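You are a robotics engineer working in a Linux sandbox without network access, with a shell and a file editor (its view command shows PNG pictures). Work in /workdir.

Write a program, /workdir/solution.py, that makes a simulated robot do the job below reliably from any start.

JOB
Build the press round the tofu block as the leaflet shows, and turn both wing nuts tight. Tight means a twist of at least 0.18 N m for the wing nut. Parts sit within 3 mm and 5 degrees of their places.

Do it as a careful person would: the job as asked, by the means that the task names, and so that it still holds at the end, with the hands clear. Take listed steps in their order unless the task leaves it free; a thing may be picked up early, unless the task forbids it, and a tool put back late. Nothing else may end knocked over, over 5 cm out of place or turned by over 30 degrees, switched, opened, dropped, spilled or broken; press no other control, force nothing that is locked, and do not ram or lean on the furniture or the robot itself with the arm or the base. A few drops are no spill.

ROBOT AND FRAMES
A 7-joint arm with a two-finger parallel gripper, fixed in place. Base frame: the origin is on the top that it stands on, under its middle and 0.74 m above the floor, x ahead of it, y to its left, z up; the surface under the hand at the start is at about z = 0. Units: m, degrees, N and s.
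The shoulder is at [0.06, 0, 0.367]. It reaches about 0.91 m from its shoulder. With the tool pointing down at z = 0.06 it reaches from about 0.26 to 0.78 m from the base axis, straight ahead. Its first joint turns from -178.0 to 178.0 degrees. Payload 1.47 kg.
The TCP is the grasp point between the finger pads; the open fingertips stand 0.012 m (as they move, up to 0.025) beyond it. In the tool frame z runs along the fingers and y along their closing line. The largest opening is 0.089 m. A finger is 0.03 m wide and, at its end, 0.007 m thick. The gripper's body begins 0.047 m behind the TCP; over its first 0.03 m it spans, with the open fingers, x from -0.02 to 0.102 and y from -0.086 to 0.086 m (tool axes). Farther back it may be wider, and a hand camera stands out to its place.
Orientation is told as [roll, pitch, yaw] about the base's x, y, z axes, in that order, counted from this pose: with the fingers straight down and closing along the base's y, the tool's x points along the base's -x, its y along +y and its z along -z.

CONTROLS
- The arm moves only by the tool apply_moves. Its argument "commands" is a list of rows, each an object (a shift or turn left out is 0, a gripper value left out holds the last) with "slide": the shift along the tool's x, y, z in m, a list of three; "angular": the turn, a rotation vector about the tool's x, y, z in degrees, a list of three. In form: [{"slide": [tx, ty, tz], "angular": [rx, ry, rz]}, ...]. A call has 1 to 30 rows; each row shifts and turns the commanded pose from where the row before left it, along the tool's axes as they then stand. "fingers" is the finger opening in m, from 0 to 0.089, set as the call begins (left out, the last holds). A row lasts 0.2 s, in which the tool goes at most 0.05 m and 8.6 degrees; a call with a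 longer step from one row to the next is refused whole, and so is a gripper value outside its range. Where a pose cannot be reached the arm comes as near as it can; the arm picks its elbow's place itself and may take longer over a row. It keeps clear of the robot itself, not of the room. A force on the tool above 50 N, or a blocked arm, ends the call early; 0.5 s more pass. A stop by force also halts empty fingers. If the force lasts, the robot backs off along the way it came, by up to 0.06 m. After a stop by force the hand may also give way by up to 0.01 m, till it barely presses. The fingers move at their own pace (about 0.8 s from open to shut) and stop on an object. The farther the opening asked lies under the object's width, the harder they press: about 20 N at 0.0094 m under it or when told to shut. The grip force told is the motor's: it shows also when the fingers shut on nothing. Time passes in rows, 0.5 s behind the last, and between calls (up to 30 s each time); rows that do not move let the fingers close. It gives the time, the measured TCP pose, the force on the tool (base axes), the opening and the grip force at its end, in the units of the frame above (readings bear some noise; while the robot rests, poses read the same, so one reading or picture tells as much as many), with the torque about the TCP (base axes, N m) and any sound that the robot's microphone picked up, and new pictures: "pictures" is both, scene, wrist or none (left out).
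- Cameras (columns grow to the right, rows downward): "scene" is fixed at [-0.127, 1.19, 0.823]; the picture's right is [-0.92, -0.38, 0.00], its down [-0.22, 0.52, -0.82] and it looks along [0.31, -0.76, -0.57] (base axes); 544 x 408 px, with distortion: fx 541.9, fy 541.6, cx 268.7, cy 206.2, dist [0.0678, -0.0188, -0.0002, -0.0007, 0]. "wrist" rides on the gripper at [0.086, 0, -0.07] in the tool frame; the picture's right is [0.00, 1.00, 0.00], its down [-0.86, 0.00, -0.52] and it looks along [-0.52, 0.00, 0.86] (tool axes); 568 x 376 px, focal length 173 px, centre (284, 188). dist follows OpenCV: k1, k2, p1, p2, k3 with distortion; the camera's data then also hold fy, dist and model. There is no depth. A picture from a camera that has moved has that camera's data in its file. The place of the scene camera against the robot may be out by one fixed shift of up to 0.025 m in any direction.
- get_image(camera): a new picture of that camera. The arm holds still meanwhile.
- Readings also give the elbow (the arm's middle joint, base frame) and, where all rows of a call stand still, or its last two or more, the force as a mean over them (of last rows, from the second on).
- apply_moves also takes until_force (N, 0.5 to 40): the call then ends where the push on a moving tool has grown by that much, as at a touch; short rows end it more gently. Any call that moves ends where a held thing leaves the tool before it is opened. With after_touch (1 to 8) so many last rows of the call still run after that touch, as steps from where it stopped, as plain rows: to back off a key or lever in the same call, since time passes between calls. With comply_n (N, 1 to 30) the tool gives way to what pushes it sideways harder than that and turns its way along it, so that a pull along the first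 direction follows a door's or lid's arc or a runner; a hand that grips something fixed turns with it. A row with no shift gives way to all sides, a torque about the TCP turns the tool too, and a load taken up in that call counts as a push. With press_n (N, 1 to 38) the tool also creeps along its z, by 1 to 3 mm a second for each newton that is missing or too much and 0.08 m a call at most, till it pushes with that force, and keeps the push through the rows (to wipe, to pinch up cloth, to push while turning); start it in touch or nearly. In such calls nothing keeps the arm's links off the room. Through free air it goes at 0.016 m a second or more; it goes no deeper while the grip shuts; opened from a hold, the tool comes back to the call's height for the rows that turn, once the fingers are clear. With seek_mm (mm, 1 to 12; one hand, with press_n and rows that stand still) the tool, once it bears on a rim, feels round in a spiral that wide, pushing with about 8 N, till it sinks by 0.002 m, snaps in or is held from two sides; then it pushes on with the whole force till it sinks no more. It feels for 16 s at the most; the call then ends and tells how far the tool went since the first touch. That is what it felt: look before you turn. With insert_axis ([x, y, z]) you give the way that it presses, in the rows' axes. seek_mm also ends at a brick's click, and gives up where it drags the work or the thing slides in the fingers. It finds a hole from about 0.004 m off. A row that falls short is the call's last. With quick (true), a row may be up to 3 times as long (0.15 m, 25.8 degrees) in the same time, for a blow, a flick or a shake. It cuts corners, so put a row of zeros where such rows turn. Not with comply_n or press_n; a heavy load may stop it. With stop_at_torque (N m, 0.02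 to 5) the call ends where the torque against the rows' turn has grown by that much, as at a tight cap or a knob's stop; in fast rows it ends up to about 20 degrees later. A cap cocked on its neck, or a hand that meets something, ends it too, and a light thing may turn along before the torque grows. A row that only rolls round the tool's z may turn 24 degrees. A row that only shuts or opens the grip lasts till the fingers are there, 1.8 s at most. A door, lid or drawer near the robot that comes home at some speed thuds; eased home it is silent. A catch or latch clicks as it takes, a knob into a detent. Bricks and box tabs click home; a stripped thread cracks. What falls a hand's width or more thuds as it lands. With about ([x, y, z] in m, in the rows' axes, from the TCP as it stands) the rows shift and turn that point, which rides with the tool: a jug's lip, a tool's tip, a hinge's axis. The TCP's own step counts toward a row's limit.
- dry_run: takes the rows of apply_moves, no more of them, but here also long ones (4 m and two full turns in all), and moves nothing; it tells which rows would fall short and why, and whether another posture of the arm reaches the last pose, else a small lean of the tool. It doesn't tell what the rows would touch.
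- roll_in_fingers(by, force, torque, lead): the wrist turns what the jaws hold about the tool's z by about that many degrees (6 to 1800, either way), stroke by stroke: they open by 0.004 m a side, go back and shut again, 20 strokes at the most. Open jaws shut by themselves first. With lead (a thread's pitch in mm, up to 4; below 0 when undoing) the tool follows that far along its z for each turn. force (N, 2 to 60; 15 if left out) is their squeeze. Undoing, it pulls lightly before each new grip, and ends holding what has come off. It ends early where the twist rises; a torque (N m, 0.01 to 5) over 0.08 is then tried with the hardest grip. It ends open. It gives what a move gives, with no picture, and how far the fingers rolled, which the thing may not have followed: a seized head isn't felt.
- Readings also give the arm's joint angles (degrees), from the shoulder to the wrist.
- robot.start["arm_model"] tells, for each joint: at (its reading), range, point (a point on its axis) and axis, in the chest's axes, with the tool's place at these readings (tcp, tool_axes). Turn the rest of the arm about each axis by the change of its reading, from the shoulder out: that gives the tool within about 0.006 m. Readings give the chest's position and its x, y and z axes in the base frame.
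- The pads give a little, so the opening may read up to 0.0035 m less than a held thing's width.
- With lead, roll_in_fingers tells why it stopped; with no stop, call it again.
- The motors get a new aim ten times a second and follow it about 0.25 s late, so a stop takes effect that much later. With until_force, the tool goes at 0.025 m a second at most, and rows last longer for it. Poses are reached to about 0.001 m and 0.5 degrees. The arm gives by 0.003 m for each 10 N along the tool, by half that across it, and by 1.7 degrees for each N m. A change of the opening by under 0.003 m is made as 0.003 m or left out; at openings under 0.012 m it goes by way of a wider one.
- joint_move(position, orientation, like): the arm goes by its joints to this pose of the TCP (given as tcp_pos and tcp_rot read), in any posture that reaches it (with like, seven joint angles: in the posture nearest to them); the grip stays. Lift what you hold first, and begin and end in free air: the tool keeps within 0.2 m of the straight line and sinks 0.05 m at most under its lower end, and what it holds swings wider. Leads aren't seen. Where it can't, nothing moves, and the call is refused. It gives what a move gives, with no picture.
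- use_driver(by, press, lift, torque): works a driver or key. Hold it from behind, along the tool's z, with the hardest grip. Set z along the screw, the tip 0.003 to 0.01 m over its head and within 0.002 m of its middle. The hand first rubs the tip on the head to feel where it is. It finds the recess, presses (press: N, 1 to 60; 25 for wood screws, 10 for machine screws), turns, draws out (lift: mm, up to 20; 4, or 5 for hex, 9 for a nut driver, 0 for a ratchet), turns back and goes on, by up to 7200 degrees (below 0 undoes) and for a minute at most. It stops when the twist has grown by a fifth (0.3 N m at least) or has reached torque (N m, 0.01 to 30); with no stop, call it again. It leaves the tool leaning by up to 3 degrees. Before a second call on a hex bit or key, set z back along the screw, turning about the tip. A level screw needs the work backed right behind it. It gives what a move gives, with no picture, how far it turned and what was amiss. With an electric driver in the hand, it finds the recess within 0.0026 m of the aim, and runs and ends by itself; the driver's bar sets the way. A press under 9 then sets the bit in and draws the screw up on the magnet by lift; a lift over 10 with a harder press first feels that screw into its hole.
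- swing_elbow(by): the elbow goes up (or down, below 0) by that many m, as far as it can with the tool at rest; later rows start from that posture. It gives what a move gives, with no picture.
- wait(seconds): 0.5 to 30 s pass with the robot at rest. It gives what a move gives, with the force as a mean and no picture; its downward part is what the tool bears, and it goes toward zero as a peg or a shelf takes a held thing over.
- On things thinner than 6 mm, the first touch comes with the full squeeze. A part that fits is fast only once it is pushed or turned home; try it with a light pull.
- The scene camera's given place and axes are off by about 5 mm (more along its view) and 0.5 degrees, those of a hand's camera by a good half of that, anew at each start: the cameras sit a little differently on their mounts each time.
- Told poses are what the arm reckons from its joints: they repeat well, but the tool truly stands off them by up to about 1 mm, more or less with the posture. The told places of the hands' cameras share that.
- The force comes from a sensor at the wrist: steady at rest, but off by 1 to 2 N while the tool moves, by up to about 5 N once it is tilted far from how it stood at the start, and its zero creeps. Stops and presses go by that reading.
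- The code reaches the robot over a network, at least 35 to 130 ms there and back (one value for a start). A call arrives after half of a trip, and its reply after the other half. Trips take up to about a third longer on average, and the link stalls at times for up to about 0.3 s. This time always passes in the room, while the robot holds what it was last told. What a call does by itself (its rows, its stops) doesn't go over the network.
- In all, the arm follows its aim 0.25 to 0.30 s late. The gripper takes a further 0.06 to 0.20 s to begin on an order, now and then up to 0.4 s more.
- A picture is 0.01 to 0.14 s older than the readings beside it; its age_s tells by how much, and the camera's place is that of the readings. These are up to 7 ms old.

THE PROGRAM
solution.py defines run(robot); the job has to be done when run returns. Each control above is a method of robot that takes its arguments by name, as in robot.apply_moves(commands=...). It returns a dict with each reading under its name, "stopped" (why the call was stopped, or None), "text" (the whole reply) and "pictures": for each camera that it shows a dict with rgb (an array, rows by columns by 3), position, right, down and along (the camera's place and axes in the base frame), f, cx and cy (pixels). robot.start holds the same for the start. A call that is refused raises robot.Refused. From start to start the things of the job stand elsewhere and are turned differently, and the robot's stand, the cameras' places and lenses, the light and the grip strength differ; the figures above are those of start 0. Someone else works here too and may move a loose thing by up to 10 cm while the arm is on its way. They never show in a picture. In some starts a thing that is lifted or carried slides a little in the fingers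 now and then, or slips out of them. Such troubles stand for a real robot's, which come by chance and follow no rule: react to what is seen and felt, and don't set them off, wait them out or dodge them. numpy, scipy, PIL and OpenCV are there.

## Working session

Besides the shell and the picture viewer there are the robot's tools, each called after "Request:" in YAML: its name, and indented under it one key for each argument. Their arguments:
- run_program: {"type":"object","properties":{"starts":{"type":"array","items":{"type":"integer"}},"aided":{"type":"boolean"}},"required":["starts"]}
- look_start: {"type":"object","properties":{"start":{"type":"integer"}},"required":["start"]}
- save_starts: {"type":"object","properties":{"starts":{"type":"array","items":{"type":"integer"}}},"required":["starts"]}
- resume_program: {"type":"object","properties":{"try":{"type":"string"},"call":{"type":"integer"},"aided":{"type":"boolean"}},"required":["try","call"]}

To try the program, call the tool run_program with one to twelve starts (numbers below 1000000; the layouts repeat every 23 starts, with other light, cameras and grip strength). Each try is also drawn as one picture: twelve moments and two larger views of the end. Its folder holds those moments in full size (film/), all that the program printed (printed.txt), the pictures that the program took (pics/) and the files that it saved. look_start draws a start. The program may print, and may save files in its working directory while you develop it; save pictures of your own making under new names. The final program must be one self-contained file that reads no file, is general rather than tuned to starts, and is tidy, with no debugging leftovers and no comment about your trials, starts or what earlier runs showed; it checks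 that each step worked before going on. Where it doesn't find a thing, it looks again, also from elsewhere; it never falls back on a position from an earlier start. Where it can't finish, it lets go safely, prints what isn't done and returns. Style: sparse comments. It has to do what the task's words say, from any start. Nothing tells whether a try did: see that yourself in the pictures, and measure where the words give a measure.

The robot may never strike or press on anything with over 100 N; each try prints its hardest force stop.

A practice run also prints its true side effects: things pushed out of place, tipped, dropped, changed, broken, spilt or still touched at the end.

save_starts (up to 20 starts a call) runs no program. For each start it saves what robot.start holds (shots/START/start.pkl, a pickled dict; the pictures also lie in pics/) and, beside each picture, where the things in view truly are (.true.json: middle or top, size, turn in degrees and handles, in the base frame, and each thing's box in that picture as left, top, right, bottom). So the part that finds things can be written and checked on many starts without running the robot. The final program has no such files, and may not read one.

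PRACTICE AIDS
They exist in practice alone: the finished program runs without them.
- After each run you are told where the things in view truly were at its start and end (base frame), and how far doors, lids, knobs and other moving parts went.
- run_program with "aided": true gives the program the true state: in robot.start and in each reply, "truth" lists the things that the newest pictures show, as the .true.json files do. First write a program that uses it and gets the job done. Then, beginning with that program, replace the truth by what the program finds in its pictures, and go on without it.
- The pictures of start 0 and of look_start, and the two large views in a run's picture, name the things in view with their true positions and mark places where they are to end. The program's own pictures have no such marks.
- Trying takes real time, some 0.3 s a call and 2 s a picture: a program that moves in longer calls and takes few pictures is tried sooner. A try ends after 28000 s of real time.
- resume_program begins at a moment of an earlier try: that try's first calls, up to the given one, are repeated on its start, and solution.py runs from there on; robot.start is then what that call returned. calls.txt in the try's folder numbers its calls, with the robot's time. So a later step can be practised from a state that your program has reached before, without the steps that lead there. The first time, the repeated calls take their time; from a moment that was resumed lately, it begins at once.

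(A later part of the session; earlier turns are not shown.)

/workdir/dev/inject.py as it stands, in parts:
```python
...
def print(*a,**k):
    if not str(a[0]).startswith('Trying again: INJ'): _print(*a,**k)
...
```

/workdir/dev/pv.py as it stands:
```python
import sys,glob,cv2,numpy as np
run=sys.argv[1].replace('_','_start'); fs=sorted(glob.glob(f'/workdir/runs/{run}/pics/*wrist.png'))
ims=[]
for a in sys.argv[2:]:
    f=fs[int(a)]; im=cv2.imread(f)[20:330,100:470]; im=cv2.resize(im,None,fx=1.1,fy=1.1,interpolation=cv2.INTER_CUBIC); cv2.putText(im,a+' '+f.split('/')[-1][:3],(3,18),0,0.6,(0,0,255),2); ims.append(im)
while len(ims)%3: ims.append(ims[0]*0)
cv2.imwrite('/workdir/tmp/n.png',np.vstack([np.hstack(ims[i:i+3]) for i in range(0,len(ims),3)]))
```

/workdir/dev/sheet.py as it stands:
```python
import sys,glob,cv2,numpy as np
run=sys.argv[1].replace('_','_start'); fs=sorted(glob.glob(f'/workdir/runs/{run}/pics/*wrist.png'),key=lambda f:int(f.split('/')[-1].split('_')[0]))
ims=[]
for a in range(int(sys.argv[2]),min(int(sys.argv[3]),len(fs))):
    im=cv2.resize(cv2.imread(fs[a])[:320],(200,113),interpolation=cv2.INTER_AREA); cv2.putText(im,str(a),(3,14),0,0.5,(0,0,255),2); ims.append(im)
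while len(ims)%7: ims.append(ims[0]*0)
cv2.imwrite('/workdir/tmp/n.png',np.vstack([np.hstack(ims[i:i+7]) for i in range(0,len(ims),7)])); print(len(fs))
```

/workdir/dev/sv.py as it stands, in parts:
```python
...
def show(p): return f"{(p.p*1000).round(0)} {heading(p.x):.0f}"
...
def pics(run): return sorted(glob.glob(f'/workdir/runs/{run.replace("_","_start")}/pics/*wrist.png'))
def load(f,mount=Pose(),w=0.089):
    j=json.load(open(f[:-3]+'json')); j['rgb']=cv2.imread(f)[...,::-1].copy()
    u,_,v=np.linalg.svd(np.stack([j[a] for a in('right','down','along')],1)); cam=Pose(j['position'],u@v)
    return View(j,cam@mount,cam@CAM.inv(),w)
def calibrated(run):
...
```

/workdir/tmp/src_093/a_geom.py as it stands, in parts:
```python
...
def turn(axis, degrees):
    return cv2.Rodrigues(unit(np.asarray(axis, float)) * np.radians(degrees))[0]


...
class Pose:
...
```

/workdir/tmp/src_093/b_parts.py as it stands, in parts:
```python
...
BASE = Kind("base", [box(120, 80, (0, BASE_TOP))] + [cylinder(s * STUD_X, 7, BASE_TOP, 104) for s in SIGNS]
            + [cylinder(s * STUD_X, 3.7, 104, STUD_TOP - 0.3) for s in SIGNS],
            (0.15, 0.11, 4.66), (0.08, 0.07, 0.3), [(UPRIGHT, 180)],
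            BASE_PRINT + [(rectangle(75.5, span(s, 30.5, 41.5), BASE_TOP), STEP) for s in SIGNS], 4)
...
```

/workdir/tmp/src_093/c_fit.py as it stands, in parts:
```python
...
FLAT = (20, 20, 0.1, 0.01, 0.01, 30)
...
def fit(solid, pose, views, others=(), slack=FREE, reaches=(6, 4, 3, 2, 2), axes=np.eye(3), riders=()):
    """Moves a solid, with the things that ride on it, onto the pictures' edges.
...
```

View /workdir/tmp/n.png

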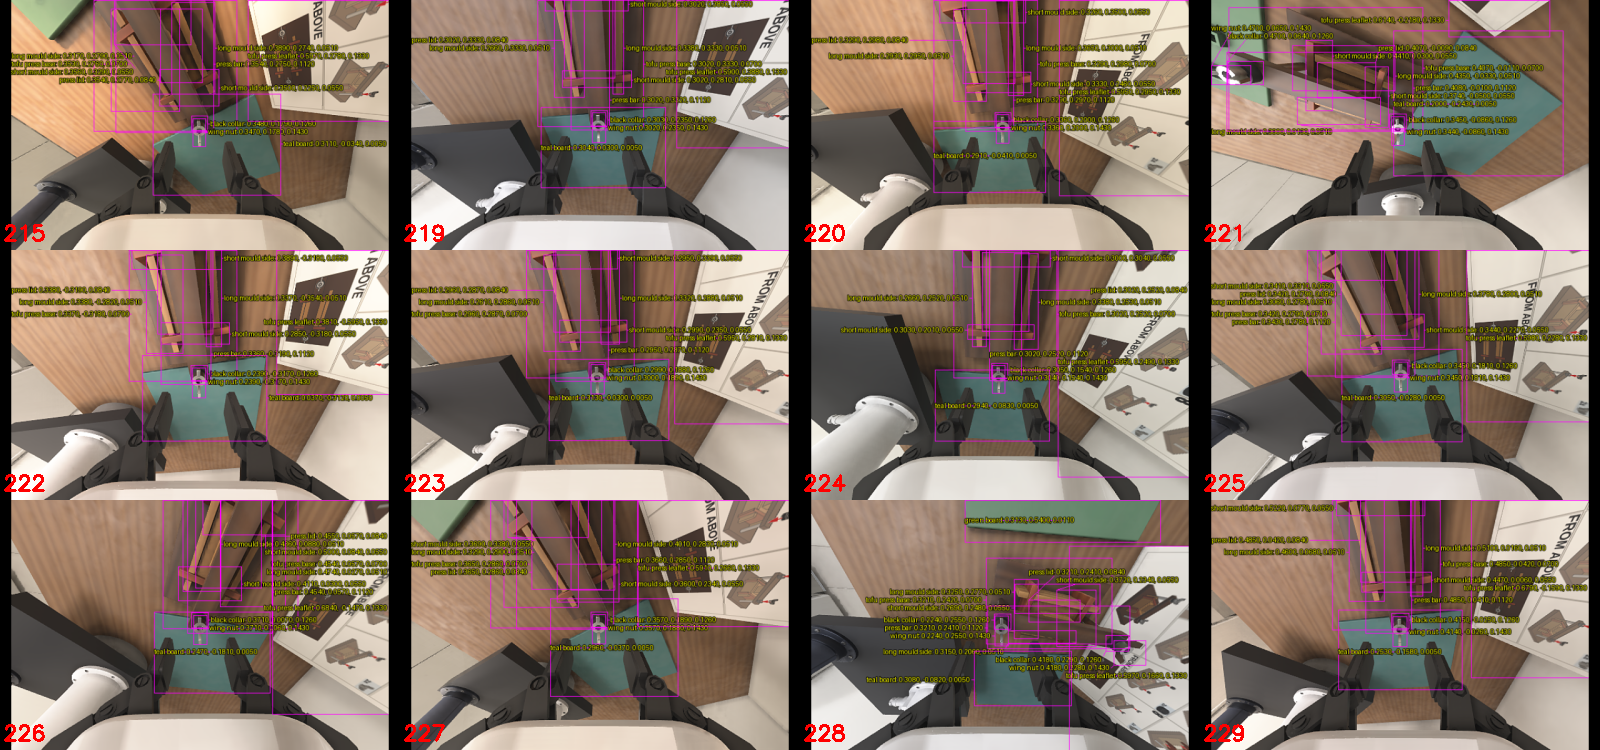

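Request:
run_program:
  starts: [230,231,232,233,234,235,236,237,238,239,240,241]

```text
start 230: the program ran to its end; ended at 1233 s after 623 calls; force stops 0; side effects: none; picture: runs/094_start230/film.png
truly, at the start (base frame, m): tofu press base middle [0.254, 0.185, 0.07], turned 84.0 degrees; tofu block middle [0.218, -0.055, 0.028], turned -90.0 degrees; long mould side middle [0.192, 0.482, 0.041], turned -87.0 degrees; short mould side middle [0.342, 0.49, 0.037], turned -87.0 degrees; black collar middle [0.384, -0.044, 0.016], turned 7.0 degrees; long mould side middle [0.267, 0.486, 0.041], turned -87.0 degrees; short mould side middle [0.417, 0.493, 0.037], turned -87.0 degrees; black collar middle [0.277, -0.143, 0.016], turned -113.0 degrees; press lid middle [0.218, -0.2, 0.03], turned -90.0 degrees; press bar middle [0.484, -0.184, 0.015], turned 96.0 degrees; wing nut middle [0.278, -0.285, 0.019], turned -115.0 degrees; wing nut middle [0.303, -0.21, 0.019], turned 61.0 degrees; green board middle [0.306, 0.508, 0.011], turned -87.0 degrees; tofu press leaflet middle [0.592, 0.196, 0.133], turned -90.0 degrees
truly, at the end (base frame, m): tofu press base middle [0.253, 0.185, 0.07], turned 84.0 degrees; long mould side middle [0.218, 0.189, 0.051], turned 84.0 degrees; short mould side middle [0.259, 0.237, 0.055], turned 174.0 degrees; black collar middle [0.264, 0.282, 0.126], turned -109.0 degrees; long mould side middle [0.289, 0.181, 0.051], turned -96.0 degrees; short mould side middle [0.248, 0.133, 0.055], turned -6.0 degrees; black collar middle [0.244, 0.087, 0.126], turned -117.0 degrees; press lid middle [0.254, 0.186, 0.084], turned 84.0 degrees; press bar middle [0.254, 0.186, 0.112], turned -96.0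 degrees; wing nut middle [0.244, 0.088, 0.143], turned -62.0 degrees; wing nut middle [0.263, 0.283, 0.143], turned 92.0 degrees; teal board middle [0.313, -0.13, 0.005], turned -90.0 degrees; tofu press leaflet middle [0.592, 0.196, 0.133], turned -90.0 degrees
The press is built and both wing nuts are tight.

start 231: the program ran to its end; ended at 2225 s after 909 calls; force stops 0; side effects: none; picture: runs/094_start231/film.png
truly, at the start (base frame, m): tofu press base middle [0.338, 0.232, 0.07], turned -91.0 degrees; tofu block middle [0.204, 0.001, 0.028], turned -94.0 degrees; long mould side middle [0.188, 0.511, 0.041], turned -89.0 degrees; short mould side middle [0.338, 0.514, 0.037], turned -89.0 degrees; black collar middle [0.316, 0.069, 0.016], turned 144.0 degrees; long mould side middle [0.263, 0.513, 0.041], turned -89.0 degrees; short mould side middle [0.413, 0.515, 0.037], turned -89.0 degrees; black collar middle [0.438, -0.158, 0.016], turned -163.0 degrees; press lid middle [0.193, -0.143, 0.03], turned -94.0 degrees; press bar middle [0.392, -0.088, 0.018], turned -94.0 degrees; wing nut middle [0.271, -0.007, 0.019], turned -97.0 degrees; wing nut middle [0.33, -0.042, 0.019], turned -44.0 degrees; tofu press leaflet middle [0.598, 0.266, 0.133], turned -90.0 degrees; teal board middle [0.293, -0.081, 0.005], turned -94.0 degrees
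truly, at the end (base frame, m): tofu press base middle [0.339, 0.233, 0.07], turned -91.0 degrees; long mould side middle [0.303, 0.233, 0.051], turned -91.0 degrees; short mould side middle [0.34, 0.285, 0.055], turned 179.0 degrees; black collar middle [0.337, 0.136, 0.126], turned 12.0 degrees; long mould side middle [0.375, 0.232, 0.051], turned -91.0 degrees; short mould side middle [0.338, 0.18, 0.055], turned -1.0 degrees; black collar middle [0.342, 0.331, 0.126], turned -25.0 degrees; press lid middle [0.34, 0.233, 0.084], turned -91.0 degrees; press bar middle [0.34, 0.233, 0.112], turned 89.0 degrees; wing nut middle [0.337, 0.135, 0.143], turned 70.0 degrees; wing nut middle [0.342, 0.331, 0.143], turned -90.0 degrees; teal board middle [0.292, -0.081, 0.005], turned -94.0 degrees; tofu press leaflet middle [0.598, 0.266, 0.133], turned -90.0 degrees; green board middle [0.303, 0.533, 0.011], turned -89.0 degrees
Trying again: the arm stopped on its way (the held thing left the tool; the commanded pose is now the measured one).
Trying again: the wing nut can't be gripped where it lies.
Trying again: the fingers shut on no wing nut.
Trying again: the wing nut can't be gripped where it lies.
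Trying again: the wing nut can't be gripped where it lies.
Trying again: the wing nut can't be gripped where it lies.
Trying again: the wing nut isn't in the fingers.
Trying again: the wing nut isn't where it was.
Trying again: the arm stopped on its way (the held thing left the tool; the commanded pose is now the measured one).
The press is built and both wing nuts are tight.

start 232: the program ran to its end; ended at 1238 s after 619 calls; force stops 0; side effects: none; picture: runs/094_start232/film.png
truly, at the start (base frame, m): tofu press base middle [0.518, 0.019, 0.07], turned -135.0 degrees; tofu block middle [0.264, -0.031, 0.028], turned 27.0 degrees; long mould side middle [0.613, 0.345, 0.041], turned -138.0 degrees; short mould side middle [0.713, 0.233, 0.037], turned -138.0 degrees; black collar middle [0.384, -0.086, 0.016], turned 144.0 degrees; long mould side middle [0.663, 0.289, 0.041], turned -138.0 degrees; short mould side middle [0.763, 0.178, 0.037], turned -138.0 degrees; black collar middle [0.407, -0.252, 0.011], turned 51.0 degrees; press lid middle [0.123, -0.186, 0.03], turned -102.0 degrees; press bar middle [0.327, -0.222, 0.018], turned -137.0 degrees; wing nut middle [0.256, -0.152, 0.019], turned -72.0 degrees; wing nut middle [0.163, -0.3, 0.009], turned -84.0 degrees; teal board middle [0.259, -0.148, 0.005], turned -137.0 degrees; tofu press leaflet middle [0.663, -0.181, 0.133], turned -134.0 degrees
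truly, at the end (base frame, m): tofu press base middle [0.519, 0.019, 0.07], turned -135.0 degrees; long mould side middle [0.493, 0.044, 0.051], turned -135.0 degrees; short mould side middle [0.556, 0.055, 0.055], turned 135.0 degrees; black collar middle [0.588, 0.088, 0.126], turned -166.0 degrees; long mould side middle [0.544, -0.007, 0.051], turned -135.0 degrees; short mould side middle [0.482, -0.018, 0.055], turned 135.0 degrees; black collar middle [0.449, -0.051, 0.126], turned -156.0 degrees; press lid middle [0.519, 0.018, 0.084], turned 45.0 degrees; press bar middle [0.519, 0.018, 0.112], turned 45.0 degrees; wing nut middle [0.588, 0.088, 0.143], turned 38.0 degrees; wing nut middle [0.449, -0.051, 0.143], turned 21.0 degrees; tofu press leaflet middle [0.663, -0.181, 0.133], turned -134.0 degrees; teal board middle [0.259, -0.148, 0.005], turned -137.0 degrees
The press is built and both wing nuts are tight.

start 233: the program ran to its end; ended at 1252 s after 605 calls; force stops 0; side effects: none; picture: runs/094_start233/film.png
truly, at the start (base frame, m): tofu press base middle [0.294, 0.321, 0.07], turned -93.0 degrees; tofu block middle [0.241, 0.132, 0.028], turned -156.0 degrees; long mould side middle [0.192, 0.624, 0.041], turned -92.0 degrees; short mould side middle [0.342, 0.62, 0.037], turned -92.0 degrees; black collar middle [0.342, 0.113, 0.016], turned -54.0 degrees; long mould side middle [0.267, 0.622, 0.041], turned -92.0 degrees; short mould side middle [0.417, 0.617, 0.037], turned -92.0 degrees; black collar middle [0.291, -0.034, 0.016], turned -22.0 degrees; press lid middle [0.223, -0.02, 0.03], turned -92.0 degrees; press bar middle [0.484, -0.022, 0.016], turned 105.0 degrees; wing nut middle [0.38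, -0.045, 0.019], turned -45.0 degrees; wing nut middle [0.342, -0.16, 0.009], turned -170.0 degrees; tofu press leaflet middle [0.588, 0.33, 0.133], turned -90.0 degrees; green board middle [0.308, 0.641, 0.011], turned -92.0 degrees; teal board middle [0.313, 0.02, 0.005], turned -90.0 degrees
truly, at the end (base frame, m): tofu press base middle [0.294, 0.321, 0.07], turned -93.0 degrees; long mould side middle [0.257, 0.323, 0.051], turned -93.0 degrees; short mould side middle [0.296, 0.373, 0.055], turned 177.0 degrees; black collar middle [0.298, 0.419, 0.126], turned 4.0 degrees; long mould side middle [0.329, 0.32, 0.051], turned -93.0 degrees; short mould side middle [0.291, 0.27, 0.055], turned -3.0 degrees; black collar middle [0.289, 0.224, 0.126], turned -71.0 degrees; press lid middle [0.294, 0.322, 0.084], turned -93.0 degrees; press bar middle [0.293, 0.322, 0.112], turned 87.0 degrees; wing nut middle [0.298, 0.419, 0.143], turned -88.0 degrees; wing nut middle [0.289, 0.223, 0.143], turned 93.0 degrees; teal board middle [0.313, 0.02, 0.005], turned -90.0 degrees; tofu press leaflet middle [0.588, 0.33, 0.133], turned -90.0 degrees
The press is built and both wing nuts are tight.

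start 234: the program ran to its end; ended at 1608 s after 746 calls; force stops 0; side effects: none; picture: runs/094_start234/film.png
truly, at the start (base frame, m): tofu press base middle [0.321, 0.295, 0.07], turned -12.0 degrees; tofu block middle [0.214, 0.067, 0.028], turned -91.0 degrees; long mould side middle [0.194, 0.571, 0.041], turned -89.0 degrees; short mould side middle [0.344, 0.575, 0.037], turned -89.0 degrees; black collar middle [0.292, 0.127, 0.016], turned 63.0 degrees; long mould side middle [0.269, 0.573, 0.041], turned -89.0 degrees; short mould side middle [0.419, 0.576, 0.037], turned -89.0 degrees; black collar middle [0.272, 0.015, 0.016], turned 148.0 degrees; press lid middle [0.211, -0.078, 0.03], turned -91.0 degrees; press bar middle [0.458, -0.088, 0.018], turned 14.0 degrees; wing nut middle [0.481, -0.002, 0.009], turned -97.0 degrees; wing nut middle [0.344, -0.183, 0.009], turned 69.0 degrees; green board middle [0.308, 0.594, 0.011], turned -89.0 degrees
truly, at the end (base frame, m): tofu press base middle [0.319, 0.29, 0.07], turned -10.0 degrees; long mould side middle [0.313, 0.254, 0.051], turned 170.0 degrees; short mould side middle [0.37, 0.28, 0.055], turned -100.0 degrees; black collar middle [0.416, 0.272, 0.126], turned -36.0 degrees; long mould side middle [0.326, 0.325, 0.051], turned 170.0 degrees; short mould side middle [0.268, 0.299, 0.055], turned 80.0 degrees; black collar middle [0.224, 0.307, 0.126], turned 99.0 degrees; press lid middle [0.32, 0.289, 0.084], turned -11.0 degrees; press bar middle [0.319, 0.29, 0.112], turned -10.0 degrees; wing nut middle [0.416, 0.273, 0.143], turned -93.0 degrees; wing nut middle [0.223, 0.307, 0.143], turned -76.0 degrees; green board middle [0.308, 0.594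, 0.011], turned -89.0 degrees; teal board middle [0.307, -0.01, 0.005], turned -91.0 degrees; tofu press leaflet middle [0.602, 0.272, 0.133], turned -90.0 degrees
Trying again: the wing nut didn't take the thread.
The press is built and both wing nuts are tight.

start 235: the program ran to its end; ended at 1116 s after 538 calls; force stops 0; side effects: none; picture: runs/094_start235/film.png
truly, at the start (base frame, m): tofu press base middle [0.286, -0.319, 0.07], turned 178.0 degrees; tofu block middle [-0.014, -0.252, 0.028], turned -8.0 degrees; long mould side middle [0.57, -0.198, 0.041], turned -180.0 degrees; short mould side middle [0.57, -0.348, 0.037], turned -180.0 degrees; black collar middle [0.066, -0.277, 0.016], turned -152.0 degrees; long mould side middle [0.57, -0.273, 0.041], turned -180.0 degrees; short mould side middle [0.57, -0.423, 0.037], turned -180.0 degrees; black collar middle [-0.156, -0.313, 0.016], turned -9.0 degrees; press lid middle [-0.18, -0.239, 0.03], turned 26.0 degrees; press bar middle [0.019, -0.391, 0.018], turned 166.0 degrees; wing nut middle [-0.088, -0.489, 0.011], turned 179.0 degrees; wing nut middle [-0.199, -0.351, 0.009], turned 3.0 degrees
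truly, at the end (base frame, m): tofu press base middle [0.286, -0.32, 0.07], turned 178.0 degrees; long mould side middle [0.288, -0.284, 0.051], turned 178.0 degrees; short mould side middle [0.234, -0.318, 0.055], turned -92.0 degrees; black collar middle [0.384, -0.324, 0.126], turned 178.0 degrees; long mould side middle [0.285, -0.356, 0.051], turned 178.0 degrees; short mould side middle [0.338, -0.322, 0.055], turned -92.0 degrees; black collar middle [0.187, -0.317, 0.126], turned 134.0 degrees; press lid middle [0.286, -0.321, 0.084], turned -1.0 degrees; press bar middle [0.286, -0.321, 0.112], turned 178.0 degrees; wing nut middle [0.384, -0.324, 0.143], turned 172.0 degrees; wing nut middle [0.188, -0.317, 0.143], turned -25.0 degrees; teal board middle [-0.03, -0.313, 0.005], turned -180.0 degrees; tofu press leaflet middle [0.288, -0.586, 0.133], turned -180.0 degrees; green board middle [0.59, -0.313, 0.011], turned 180.0 degrees
The press is built and both wing nuts are tight.

start 236: the program ran to its end; ended at 1321 s after 614 calls; force stops 0; side effects: none; picture: runs/094_start236/film.png
truly, at the start (base frame, m): tofu press base middle [0.306, 0.286, 0.07], turned -18.0 degrees; tofu block middle [0.226, 0.061, 0.028], turned -104.0 degrees; long mould side middle [0.191, 0.585, 0.041], turned -92.0 degrees; short mould side middle [0.341, 0.581, 0.037], turned -92.0 degrees; black collar middle [0.372, 0.064, 0.016], turned 171.0 degrees; long mould side middle [0.266, 0.583, 0.041], turned -92.0 degrees; short mould side middle [0.415, 0.579, 0.037], turned -92.0 degrees; black collar middle [0.283, -0.074, 0.016], turned -88.0 degrees; press lid middle [0.218, -0.1, 0.03], turned -90.0 degrees; press bar middle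 [0.413, -0.03, 0.018], turned -90.0 degrees; wing nut middle [0.365, -0.037, 0.019], turned -132.0 degrees; wing nut middle [0.331, -0.185, 0.019], turned -141.0 degrees; green board middle [0.306, 0.602, 0.011], turned -92.0 degrees; tofu press leaflet middle [0.601, 0.302, 0.133], turned -89.0 degrees
truly, at the end (base frame, m): tofu press base middle [0.306, 0.286, 0.07], turned -18.0 degrees; long mould side middle [0.295, 0.252, 0.051], turned 162.0 degrees; short mould side middle [0.356, 0.27, 0.055], turned 72.0 degrees; black collar middle [0.399, 0.257, 0.126], turned -147.0 degrees; long mould side middle [0.317, 0.321, 0.051], turned 162.0 degrees; short mould side middle [0.257, 0.303, 0.055], turned 72.0 degrees; black collar middle [0.214, 0.316, 0.126], turned -27.0 degrees; press lid middle [0.306, 0.287, 0.084], turned -18.0 degrees; press bar middle [0.307, 0.287, 0.112], turned 162.0 degrees; wing nut middle [0.399, 0.256, 0.143], turned 78.0 degrees; wing nut middle [0.213, 0.316, 0.143], turned 111.0 degrees; green board middle [0.306, 0.602, 0.011], turned -92.0 degrees; tofu press leaflet middle [0.601, 0.302, 0.133], turned -89.0 degrees; teal board middle [0.313, -0.03, 0.005], turned -90.0 degrees
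Trying again: the fingers didn't get down to the lid.
Trying again: the fingers didn't get down to the lid.
Trying again: the fingers didn't get down to the lid.
Trying again: the collar isn't where it was.
The press is built and both wing nuts are tight.

start 237: the program ran to its end; ended at 1387 s after 660 calls; force stops 0; side effects: none; picture: runs/094_start237/film.png
truly, at the start (base frame, m): tofu press base middle [0.338, -0.217, 0.07], turned -90.0 degrees; tofu block middle [0.191, -0.418, 0.028], turned 18.0 degrees; long mould side middle [0.196, 0.067, 0.041], turned -91.0 degrees; short mould side middle [0.346, 0.065, 0.037], turned -91.0 degrees; black collar middle [0.285, -0.397, 0.016], turned -106.0 degrees; long mould side middle [0.271, 0.066, 0.041], turned -91.0 degrees; short mould side middle [0.421, 0.064, 0.037], turned -91.0 degrees; black collar middle [0.271, -0.694, 0.016], turned -63.0 degrees; press lid middle [0.213, -0.549, 0.03], turned -35.0 degrees; press bar middle [0.448, -0.552, 0.018], turned 16.0 degrees; wing nut middle [0.297, -0.466, 0.019], turned 93.0 degrees; wing nut middle [0.32, -0.68, 0.019], turned 17.0 degrees; green board middle [0.311, 0.086, 0.011], turned -91.0 degrees; bamboo tray middle [0.478, 0.45, 0.011], turned -90.0 degrees; tofu press leaflet middle [0.588, -0.22, 0.133], turned -90.0 degrees
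truly, at the end (base frame, m): tofu press base middle [0.338, -0.217, 0.07], turned -90.0 degrees; long mould side middle [0.301, -0.217, 0.051], turned 90.0 degrees; short mould side middle [0.337, -0.165, 0.055], turned 180.0 degrees; black collar middle [0.337, -0.315, 0.126], turned 173.0 degrees; long mould side middle [0.373, -0.217, 0.051], turned -90.0 degrees; short mould side middle [0.337, -0.269, 0.055], turned 180.0 degrees; black collar middle [0.338, -0.12, 0.126], turned 158.0 degrees; press lid middle [0.338, -0.218, 0.084], turned -90.0 degrees; press bar middle [0.338, -0.217, 0.112], turned 90.0 degrees; wing nut middle [0.338, -0.315, 0.143], turned -21.0 degrees; wing nut middle [0.314, -0.73, 0.009], turned -104.0 degrees; teal board middle [0.281, -0.543, 0.005], turned -81.0 degrees
Trying again: the wing nut isn't in the fingers.
Trying again: the fingers shut on no wing nut.
Trying again: the fingers shut on no wing nut.
Trying again: the fingers shut on no wing nut.
Trying again: the wing nut isn't where it was.
Trying again: the fingers shut on no wing nut.
Stopped: the wing nut wasn't found. Not done: wing nut.

start 238: the program ran to its end; ended at 1266 s after 589 calls; force stops 0; side effects: none; picture: runs/094_start238/film.png
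truly, at the start (base frame, m): tofu press base middle [0.351, 0.279, 0.07], turned -91.0 degrees; tofu block middle [0.214, 0.039, 0.028], turned -89.0 degrees; long mould side middle [0.198, 0.561, 0.041], turned -90.0 degrees; short mould side middle [0.348, 0.561, 0.037], turned -90.0 degrees; black collar middle [0.277, 0.085, 0.016], turned -13.0 degrees; long mould side middle [0.273, 0.561, 0.041], turned -90.0 degrees; short mould side middle [0.423, 0.562, 0.037], turned -90.0 degrees; black collar middle [0.359, 0.031, 0.016], turned -16.0 degrees; press lid middle [0.255, -0.209, 0.028], turned -51.0 degrees; press bar middle [0.411, -0.033, 0.018], turned -89.0 degrees; wing nut middle [0.462, -0.078, 0.019], turned -127.0 degrees; wing nut middle [0.309, -0.076, 0.019], turned 120.0 degrees; teal board middle [0.311, -0.034, 0.005], turned -89.0 degrees; tofu press leaflet middle [0.597, 0.278, 0.133], turned -91.0 degrees
truly, at the end (base frame, m): tofu press base middle [0.35, 0.279, 0.07], turned -91.0 degrees; long mould side middle [0.315, 0.28, 0.051], turned -91.0 degrees; short mould side middle [0.352, 0.331, 0.055], turned 179.0 degrees; black collar middle [0.348, 0.182, 0.126], turned 74.0 degrees; long mould side middle [0.387, 0.278, 0.051], turned -91.0 degrees; short mould side middle [0.349, 0.227, 0.055], turned -1.0 degrees; black collar middle [0.353, 0.377, 0.126], turned -16.0 degrees; press lid middle [0.351, 0.279, 0.084], turned 89.0 degrees; press bar middle [0.35, 0.28, 0.112], turned -91.0 degrees; wing nut middle [0.353, 0.377, 0.143], turned -96.0 degrees; wing nut middle [0.348, 0.181, 0.143], turned -97.0 degrees; tofu press leaflet middle [0.597, 0.278, 0.133], turned -91.0 degrees; teal board middle [0.311, -0.034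, 0.005], turned -89.0 degrees; green board middle [0.313, 0.581, 0.011], turned -90.0 degrees
Trying again: the bar isn't in the fingers.
Trying again: the bar isn't in the fingers.
The press is built and both wing nuts are tight.

start 239: the program ran to its end; ended at 1331 s after 631 calls; force stops 0; side effects: none; picture: runs/094_start239/film.png
truly, at the start (base frame, m): tofu press base middle [0.283, 0.301, 0.07], turned -106.0 degrees; tofu block middle [0.227, 0.089, 0.028], turned 175.0 degrees; long mould side middle [0.199, 0.601, 0.041], turned -90.0 degrees; short mould side middle [0.349, 0.601, 0.037], turned -90.0 degrees; black collar middle [0.367, 0.104, 0.016], turned 176.0 degrees; long mould side middle [0.274, 0.601, 0.041], turned -90.0 degrees; short mould side middle [0.424, 0.601, 0.037], turned -90.0 degrees; black collar middle [0.268, -0.064, 0.016], turned 9.0 degrees; press lid middle [0.21, -0.121, 0.03], turned -87.0 degrees; press bar middle [0.435, -0.058, 0.018], turned 132.0 degrees; wing nut middle [0.314, -0.087, 0.021], turned -87.0 degrees; wing nut middle [0.411, -0.201, 0.019], turned 103.0 degrees; teal board middle [0.302, -0.047, 0.005], turned -87.0 degrees; tofu press leaflet middle [0.595, 0.31, 0.133], turned -92.0 degrees
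truly, at the end (base frame, m): tofu press base middle [0.281, 0.3, 0.07], turned -107.0 degrees; long mould side middle [0.247, 0.31, 0.051], turned -107.0 degrees; short mould side middle [0.297, 0.349, 0.055], turned -17.0 degrees; black collar middle [0.309, 0.393, 0.126], turned 24.0 degrees; long mould side middle [0.316, 0.289, 0.051], turned -107.0 degrees; short mould side middle [0.266, 0.25, 0.055], turned -16.0 degrees; black collar middle [0.254, 0.206, 0.126], turned -47.0 degrees; press lid middle [0.282, 0.3, 0.084], turned -106.0 degrees; press bar middle [0.281, 0.3, 0.112], turned -107.0 degrees; wing nut middle [0.309, 0.394, 0.143], turned -133.0 degrees; wing nut middle [0.253, 0.206, 0.143], turned -7.0 degrees; teal board middle [0.302, -0.047, 0.005], turned -87.0 degrees; tofu press leaflet middle [0.595, 0.31, 0.133], turned -92.0 degrees
Trying again: the lid isn't in the fingers.
Trying again: the arm stopped on its way (the held thing left the tool; the commanded pose is now the measured one).
The press is built and both wing nuts are tight.

start 240: the program ran to its end; ended at 1484 s after 708 calls; force stops 0; side effects: none; picture: runs/094_start240/film.png
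truly, at the start (base frame, m): tofu press base middle [0.337, 0.166, 0.07], turned -172.0 degrees; tofu block middle [0.236, -0.048, 0.028], turned 123.0 degrees; long mould side middle [0.198, 0.52, 0.041], turned -90.0 degrees; short mould side middle [0.348, 0.52, 0.037], turned -90.0 degrees; black collar middle [0.319, 0.02, 0.016], turned 110.0 degrees; long mould side middle [0.273, 0.52, 0.041], turned -90.0 degrees; short mould side middle [0.423, 0.52, 0.037], turned -90.0 degrees; black collar middle [0.492, -0.077, 0.006], turned -91.0 degrees; press lid middle [0.215, -0.252, 0.03], turned -16.0 degrees; press bar middle [0.384, -0.172, 0.018], turned 78.0 degrees; wing nut middle [0.27, -0.183, 0.019], turned -150.0 degrees; wing nut middle [0.453, -0.198, 0.019], turned 6.0 degrees; tofu press leaflet middle [0.596, 0.216, 0.133], turned -92.0 degrees; teal board middle [0.299, -0.125, 0.005], turned -94.0 degrees
truly, at the end (base frame, m): tofu press base middle [0.284, 0.164, 0.07], turned 178.0 degrees; long mould side middle [0.282, 0.127, 0.051], turned 178.0 degrees; short mould side middle [0.232, 0.166, 0.055], turned -92.0 degrees; black collar middle [0.382, 0.16, 0.126], turned 109.0 degrees; long mould side middle [0.285, 0.2, 0.051], turned 178.0 degrees; short mould side middle [0.336, 0.162, 0.055], turned -92.0 degrees; black collar middle [0.187, 0.168, 0.126], turned -97.0 degrees; press lid middle [0.283, 0.165, 0.084], turned -2.0 degrees; press bar middle [0.284, 0.163, 0.112], turned 178.0 degrees; wing nut middle [0.382, 0.16, 0.143], turned -115.0 degrees; wing nut middle [0.186, 0.167, 0.143], turned 31.0 degrees; teal board middle [0.299, -0.125, 0.005], turned -94.0 degrees; tofu press leaflet middle [0.596, 0.216,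 0.133], turned -92.0 degrees; green board middle [0.313, 0.54, 0.011], turned -90.0 degrees
Trying again: the arm stopped on its way (the held thing left the tool; the commanded pose is now the measured one).
Trying again: the short side isn't where it was.
Trying again: the short side isn't where it was.
Trying again: the bar doesn't sit right.
The press is built and both wing nuts are tight.

start 241: the program ran to its end; ended at 1345 s after 638 calls; force stops 0; side effects: none; picture: runs/094_start241/film.png
truly, at the start (base frame, m): tofu press base middle [0.335, 0.282, 0.07], turned -83.0 degrees; tofu block middle [0.237, 0.062, 0.028], turned 129.0 degrees; long mould side middle [0.198, 0.57, 0.041], turned -90.0 degrees; short mould side middle [0.348, 0.57, 0.037], turned -90.0 degrees; black collar middle [0.347, 0.06, 0.016], turned -40.0 degrees; long mould side middle [0.273, 0.57, 0.041], turned -90.0 degrees; short mould side middle [0.423, 0.57, 0.037], turned -90.0 degrees; black collar middle [0.453, 0.008, 0.016], turned -112.0 degrees; press lid middle [0.22, -0.09, 0.03], turned -80.0 degrees; press bar middle [0.404, -0.03, 0.018], turned -92.0 degrees; wing nut middle [0.315, -0.019, 0.019], turned 45.0 degrees; wing nut middle [0.478, -0.059, 0.009], turned 127.0 degrees; tofu press leaflet middle [0.595, 0.32, 0.133], turned -91.0 degrees; green board middle [0.313, 0.59, 0.011], turned -90.0 degrees; teal board middle [0.304, -0.027, 0.005], turned -92.0 degrees
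truly, at the end (base frame, m): tofu press base middle [0.329, 0.279, 0.07], turned -81.0 degrees; long mould side middle [0.294, 0.273, 0.051], turned -81.0 degrees; short mould side middle [0.321, 0.33, 0.055], turned -171.0 degrees; black collar middle [0.345, 0.183, 0.126], turned -92.0 degrees; long mould side middle [0.365, 0.285, 0.051], turned -81.0 degrees; short mould side middle [0.337, 0.227, 0.055], turned 10.0 degrees; black collar middle [0.314, 0.375, 0.126], turned -2.0 degrees; press lid middle [0.329, 0.28, 0.084], turned 99.0 degrees; press bar middle [0.329, 0.278, 0.112], turned 100.0 degrees; wing nut middle [0.345, 0.182, 0.143], turned -113.0 degrees; wing nut middle [0.314, 0.375, 0.143], turned -90.0 degrees; teal board middle [0.304, -0.027, 0.005], turned -92.0 degrees; tofu press leaflet middle [0.595, 0.32, 0.133], turned -91.0 degrees
Trying again: the arm stopped on its way (the held thing left the tool; the commanded pose is now the measured one).
Trying again: the fingers didn't get down to the lid.
Trying again: the wing nut isn't in the fingers.
The press is built and both wing nuts are tight.
```

```bash
cd /workdir && python3 dev/sheet.py 094_237 62 200; cp tmp/n.png tmp/n2.png; python3 dev/sheet.py 094_240 16 79
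```

```text
158
128
```

View /workdir/tmp/n2.png

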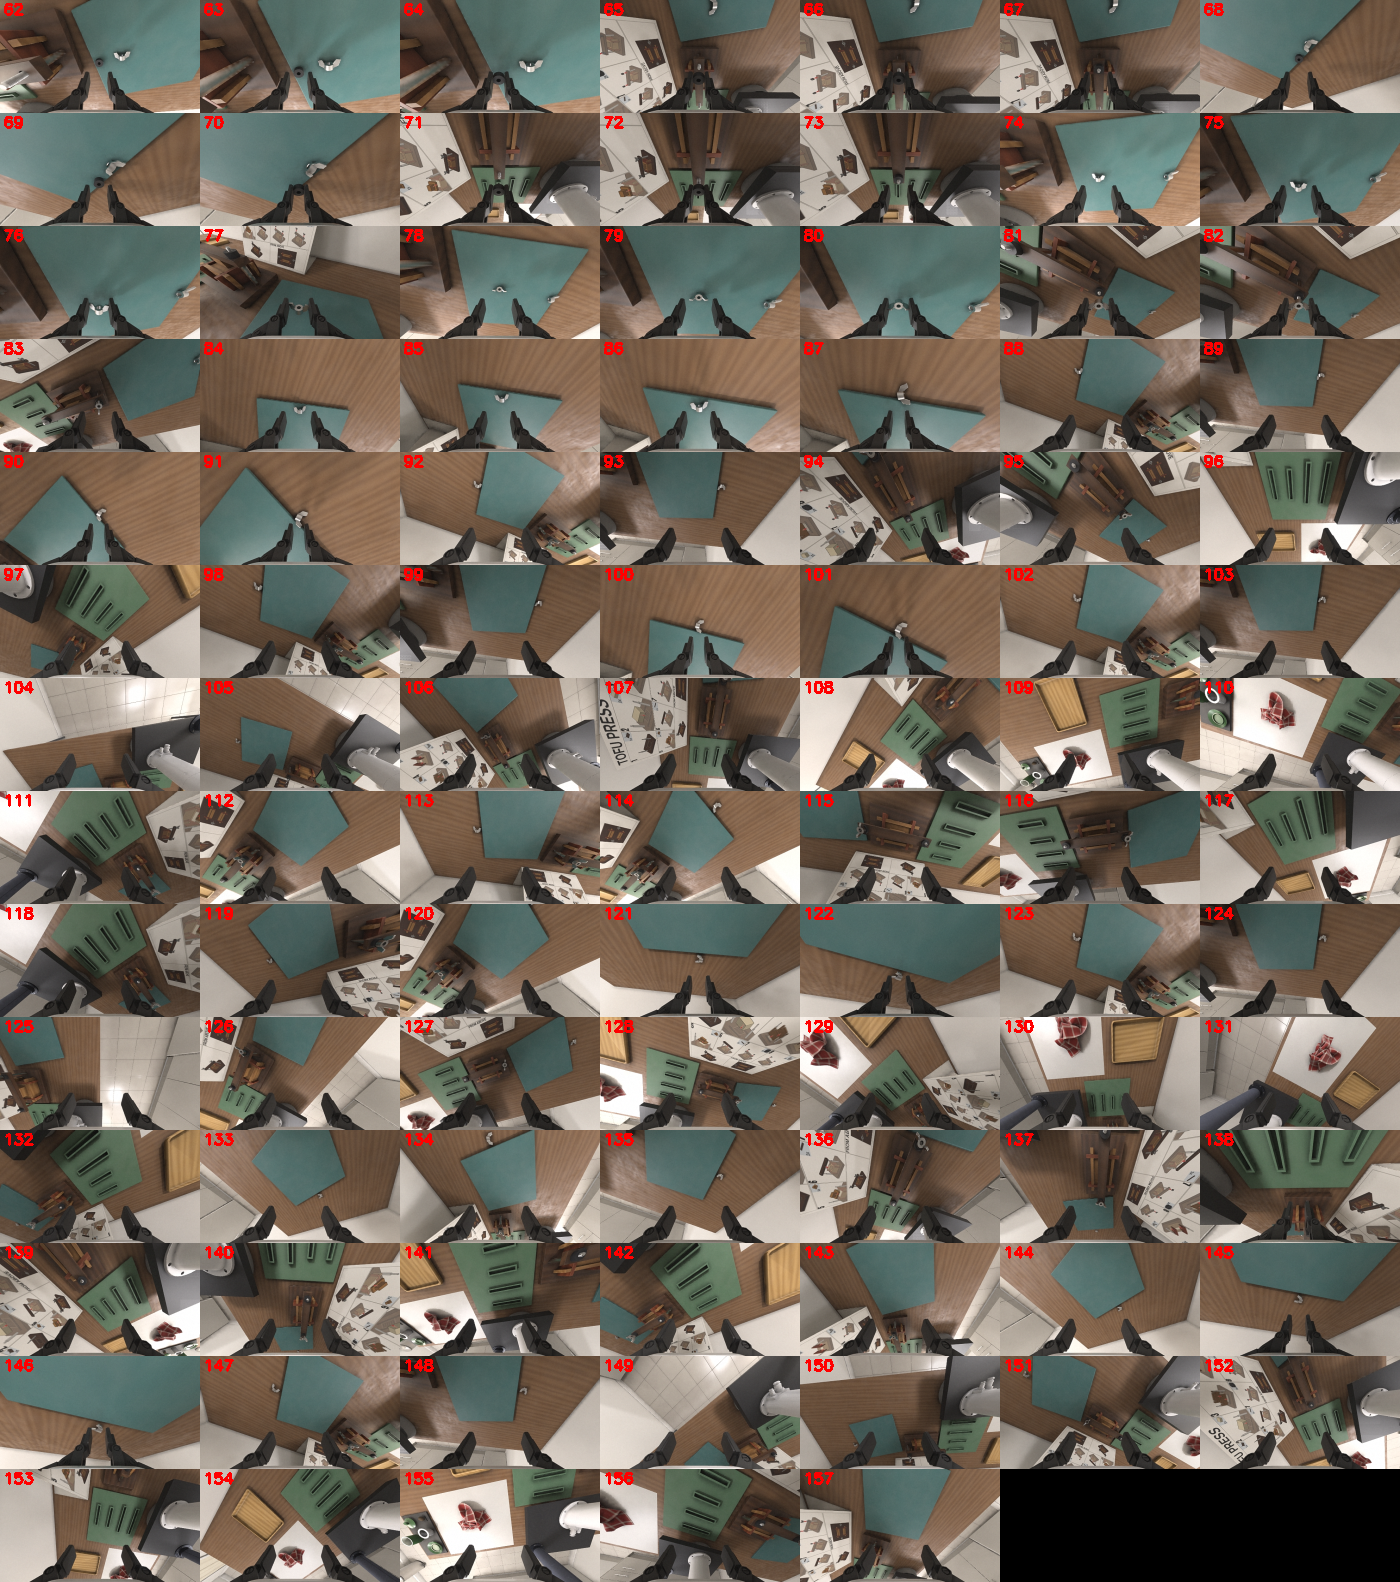

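View /workdir/tmp/n.png

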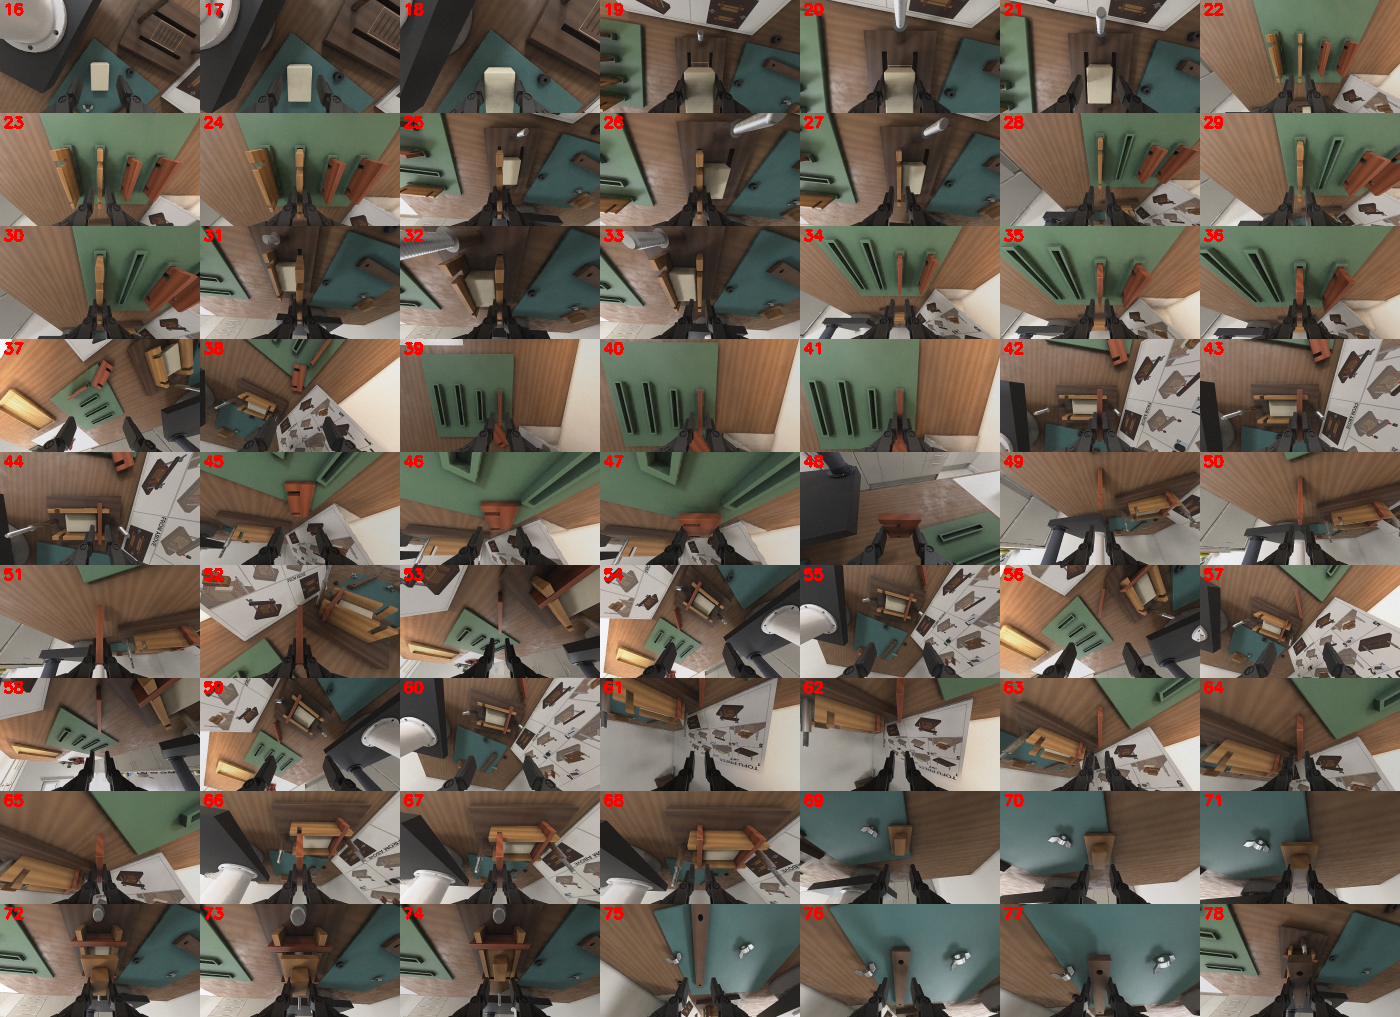

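```bash
cd /workdir && cat > dev/t73.py <<'E'
from sv import *
base,mount,V=calibrated('094_240'); fs=pics('094_240'); end=Pose([.284,.164,0],turn(Z,178))
for i in [21,33,44,49,52,54,55,59,66,68,72,74,78,79,80,81,82,83,84,85]:
    v=load(fs[i],mount,0.03); r=[fit(BASE,p,[v],(),FLAT,(5,3,2,2)) for p in (base,end)]
    print(i,*[f'{show(p)} {s:.2f} |' for p,s in r])
E
cd dev; python3 t73.py; python3 pv.py 094_240 78 79 80 81 82 83; cd ..; awk '/get_image/{n++; if(n>=77&&n<=82)print n,$0}' runs/094_start240/calls.txt
```

```text
21 [338. 166.  -0.] 8 0.56 | [284. 166.   0.] 178 0.19 |
33 [338. 167.  -0.] 8 0.35 | [284. 164.  -0.] 178 0.21 |
44 [337. 167.  -0.] 8 0.45 | [284. 164.  -0.] 178 0.17 |
49 [337. 167.   0.] 8 0.44 | [284. 163.  -0.] -180 0.21 |
52 [337. 167.   0.] 8 0.36 | [284. 164.  -0.] 177 0.15 |
54 [337. 166.  -0.] 8 0.50 | [286. 165.   0.] 178 0.22 |
55 [337. 166.  -0.] 8 0.46 | [284. 164.  -0.] 178 0.20 |
59 [338. 166.  -0.] 8 0.50 | [285. 165.  -0.] 178 0.20 |
66 [337. 167.  -0.] 8 0.41 | [284. 163.  -0.] 179 0.16 |
68 [337. 167.   0.] 8 0.40 | [284. 164.  -0.] 178 0.14 |
72 [338. 166.  -0.] 8 0.37 | [283. 166.   0.] 177 0.19 |
74 [338. 166.  -0.] 8 0.42 | [284. 164.  -0.] 178 0.20 |
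78 [337. 167.   0.] 8 0.16 | [285. 164.  -0.] 178 0.46 |
79 [337. 166.   0.] 8 0.18 | [283. 164.  -0.] 178 0.49 |
80 [337. 165.   0.] 7 0.20 | [284. 164.  -0.] 178 0.46 |
81 [337. 167.   0.] 7 0.15 | [283. 164.  -0.] 178 0.34 |
82 [338. 165.   0.] 7 0.18 | [285. 165.  -0.] 178 0.31 |
83 [338. 166.   0.] 8 0.19 | [284. 165.  -0.] 178 0.33 |
84 [338. 168.  -0.] 6 0.18 | [285. 165.  -0.] 178 0.34 |
85 [338. 168.   0.] 7 0.14 | [285. 164.  -0.] 178 0.38 |
77 305 608.1 s get_image
78 308 611.9 s get_image
79 311 615.7 s get_image
80 313 620.4 s get_image
81 315 627.5 s get_image
82 318 629.8 s get_image
```

View /workdir/tmp/n.png

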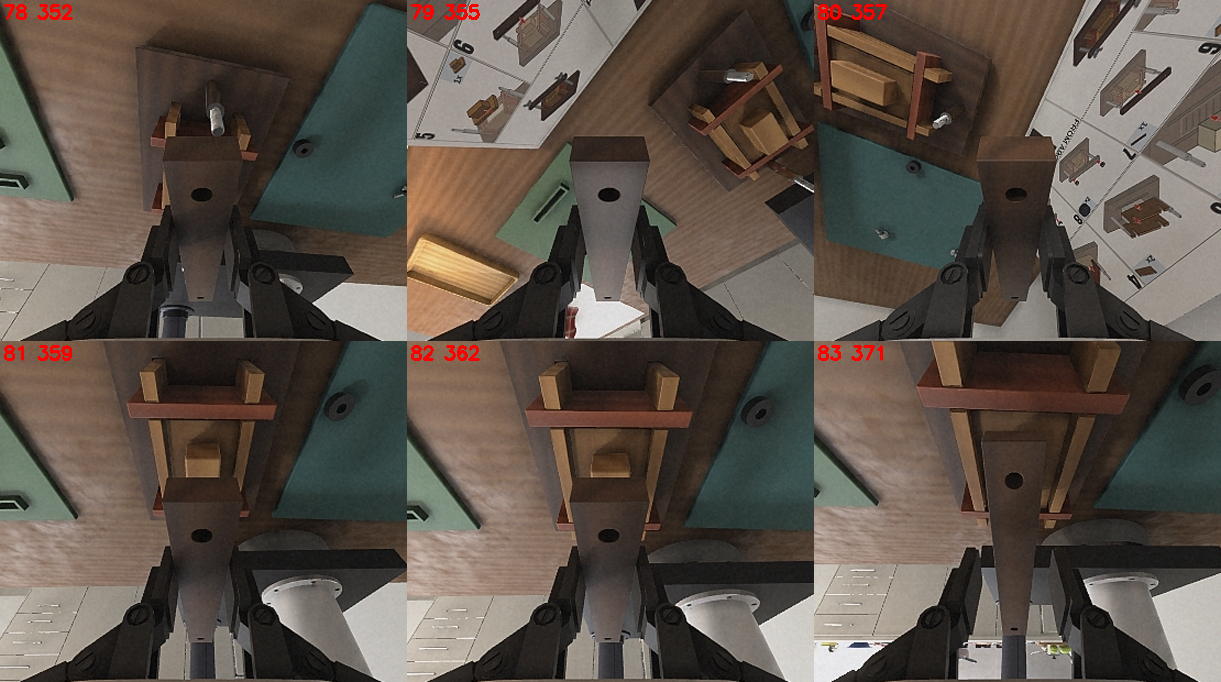

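```bash
cd /workdir && cat > dev/t73.py <<'E'
from sv import *
base,mount,V=calibrated('094_240'); fs=pics('094_240'); end=Pose([.284,.164,0],turn(Z,178))
for i in range(74,92):
    v=load(fs[i],mount,0.03); r=[fit(BASE,p,[v],(),FLAT,(5,3,2,2)) for p in (base,end)]
    print(i,fs[i][-13:-10],show(v.tool),v.tool.z.round(2),*[f'{s:.2f} |' for p,s in r])
E
cd dev; python3 t73.py; cd ..; sed -n '286,335p' runs/094_start240/calls.txt | awk '{printf "%s %s %s; ",$1,$2,substr($4,1,3)}'; python3 dev/pv.py 094_240 75 77 84 85 86 87
```

```text
74 335 [340. 167. 146.] 8 [-0.25 -0.03 -0.97] 0.42 | 0.20 |
75 339 [ 385. -174.  113.] -102 [ 0.05  0.17 -0.98] 0.68 | 0.30 |
76 341 [ 386. -174.   64.] -102 [ 0.04  0.18 -0.98] 0.55 | 0.45 |
77 349 [ 385. -173.   54.] -102 [ 0.03  0.17 -0.98] 0.62 | 0.56 |
78 352 [340. 167. 199.] 8 [-0.17 -0.02 -0.99] 0.16 | 0.46 |
79 355 [433. 311. 281.] -49 [-0.  0. -1.] 0.18 | 0.49 |
80 357 [474. 161. 280.] 111 [ 0. -0. -1.] 0.20 | 0.46 |
81 359 [281. 165. 198.] -1 [-0.28  0.   -0.96] 0.15 | 0.34 |
82 362 [279. 165. 177.] -2 [-0.26  0.01 -0.96] 0.18 | 0.31 |
83 371 [280. 168. 169.] 0 [-0.45  0.   -0.89] 0.19 | 0.33 |
84 374 [335. 146. 220.] 137 [ 0. -0. -1.] 0.18 | 0.34 |
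85 377 [277. 226. 220.] -63 [-0. -0. -1.] 0.14 | 0.38 |
86 380 [266. 212. 281.] -44 [-0.01  0.   -1.  ] 0.18 | 0.44 |
87 382 [324. 132. 279.] 116 [ 0.  0. -1.] 0.24 | 0.39 |
88 384 [263. 215. 250.] -43 [-0.  0. -1.] 0.18 | 0.41 |
89 386 [321. 136. 250.] 117 [-0.  0. -1.] 0.20 | 0.38 |
90 390 [241. 167. 268.] 0 [-0.44  0.02 -0.9 ] 0.28 | 0.37 |
91 392 [242. 160. 225.] 2 [-0.44  0.12 -0.89] 0.20 | 0.32 |
286 575.7 app; 287 578.8 app; 288 581.2 app; 289 583.1 app; 290 584.3 app; 291 585.7 app; 292 585.7 get; 293 587.7 app; 294 590.3 joi; 295 595.6 app; 296 595.7 get; 297 598.6 app; 298 598.7 get; 299 600.0 app; 300 602.5 app; 301 604.5 app; 302 605.3 app; 303 606.5 app; 304 608.0 app; 305 608.1 get; 306 609.8 app; 307 611.8 joi; 308 611.9 get; 309 613.6 app; 310 615.7 joi; 311 615.7 get; 312 620.3 joi; 313 620.4 get; 314 627.5 joi; 315 627.5 get; 316 628.5 app; 317 629.7 app; 318 629.8 get; 319 630.8 app; 320 634.7 app; 321 640.5 app; 322 641.7 app; 323 658.8 app; 324 660.9 app; 325 662.2 app; 326 662.3 get; 327 663.8 app; 328 667.1 joi; 329 667.2 get; 330 672.8 joi; 331 672.9 get; 332 674.6 app; 333 675.9 joi; 334 676.0 get; 335 680.4 joi; 
```

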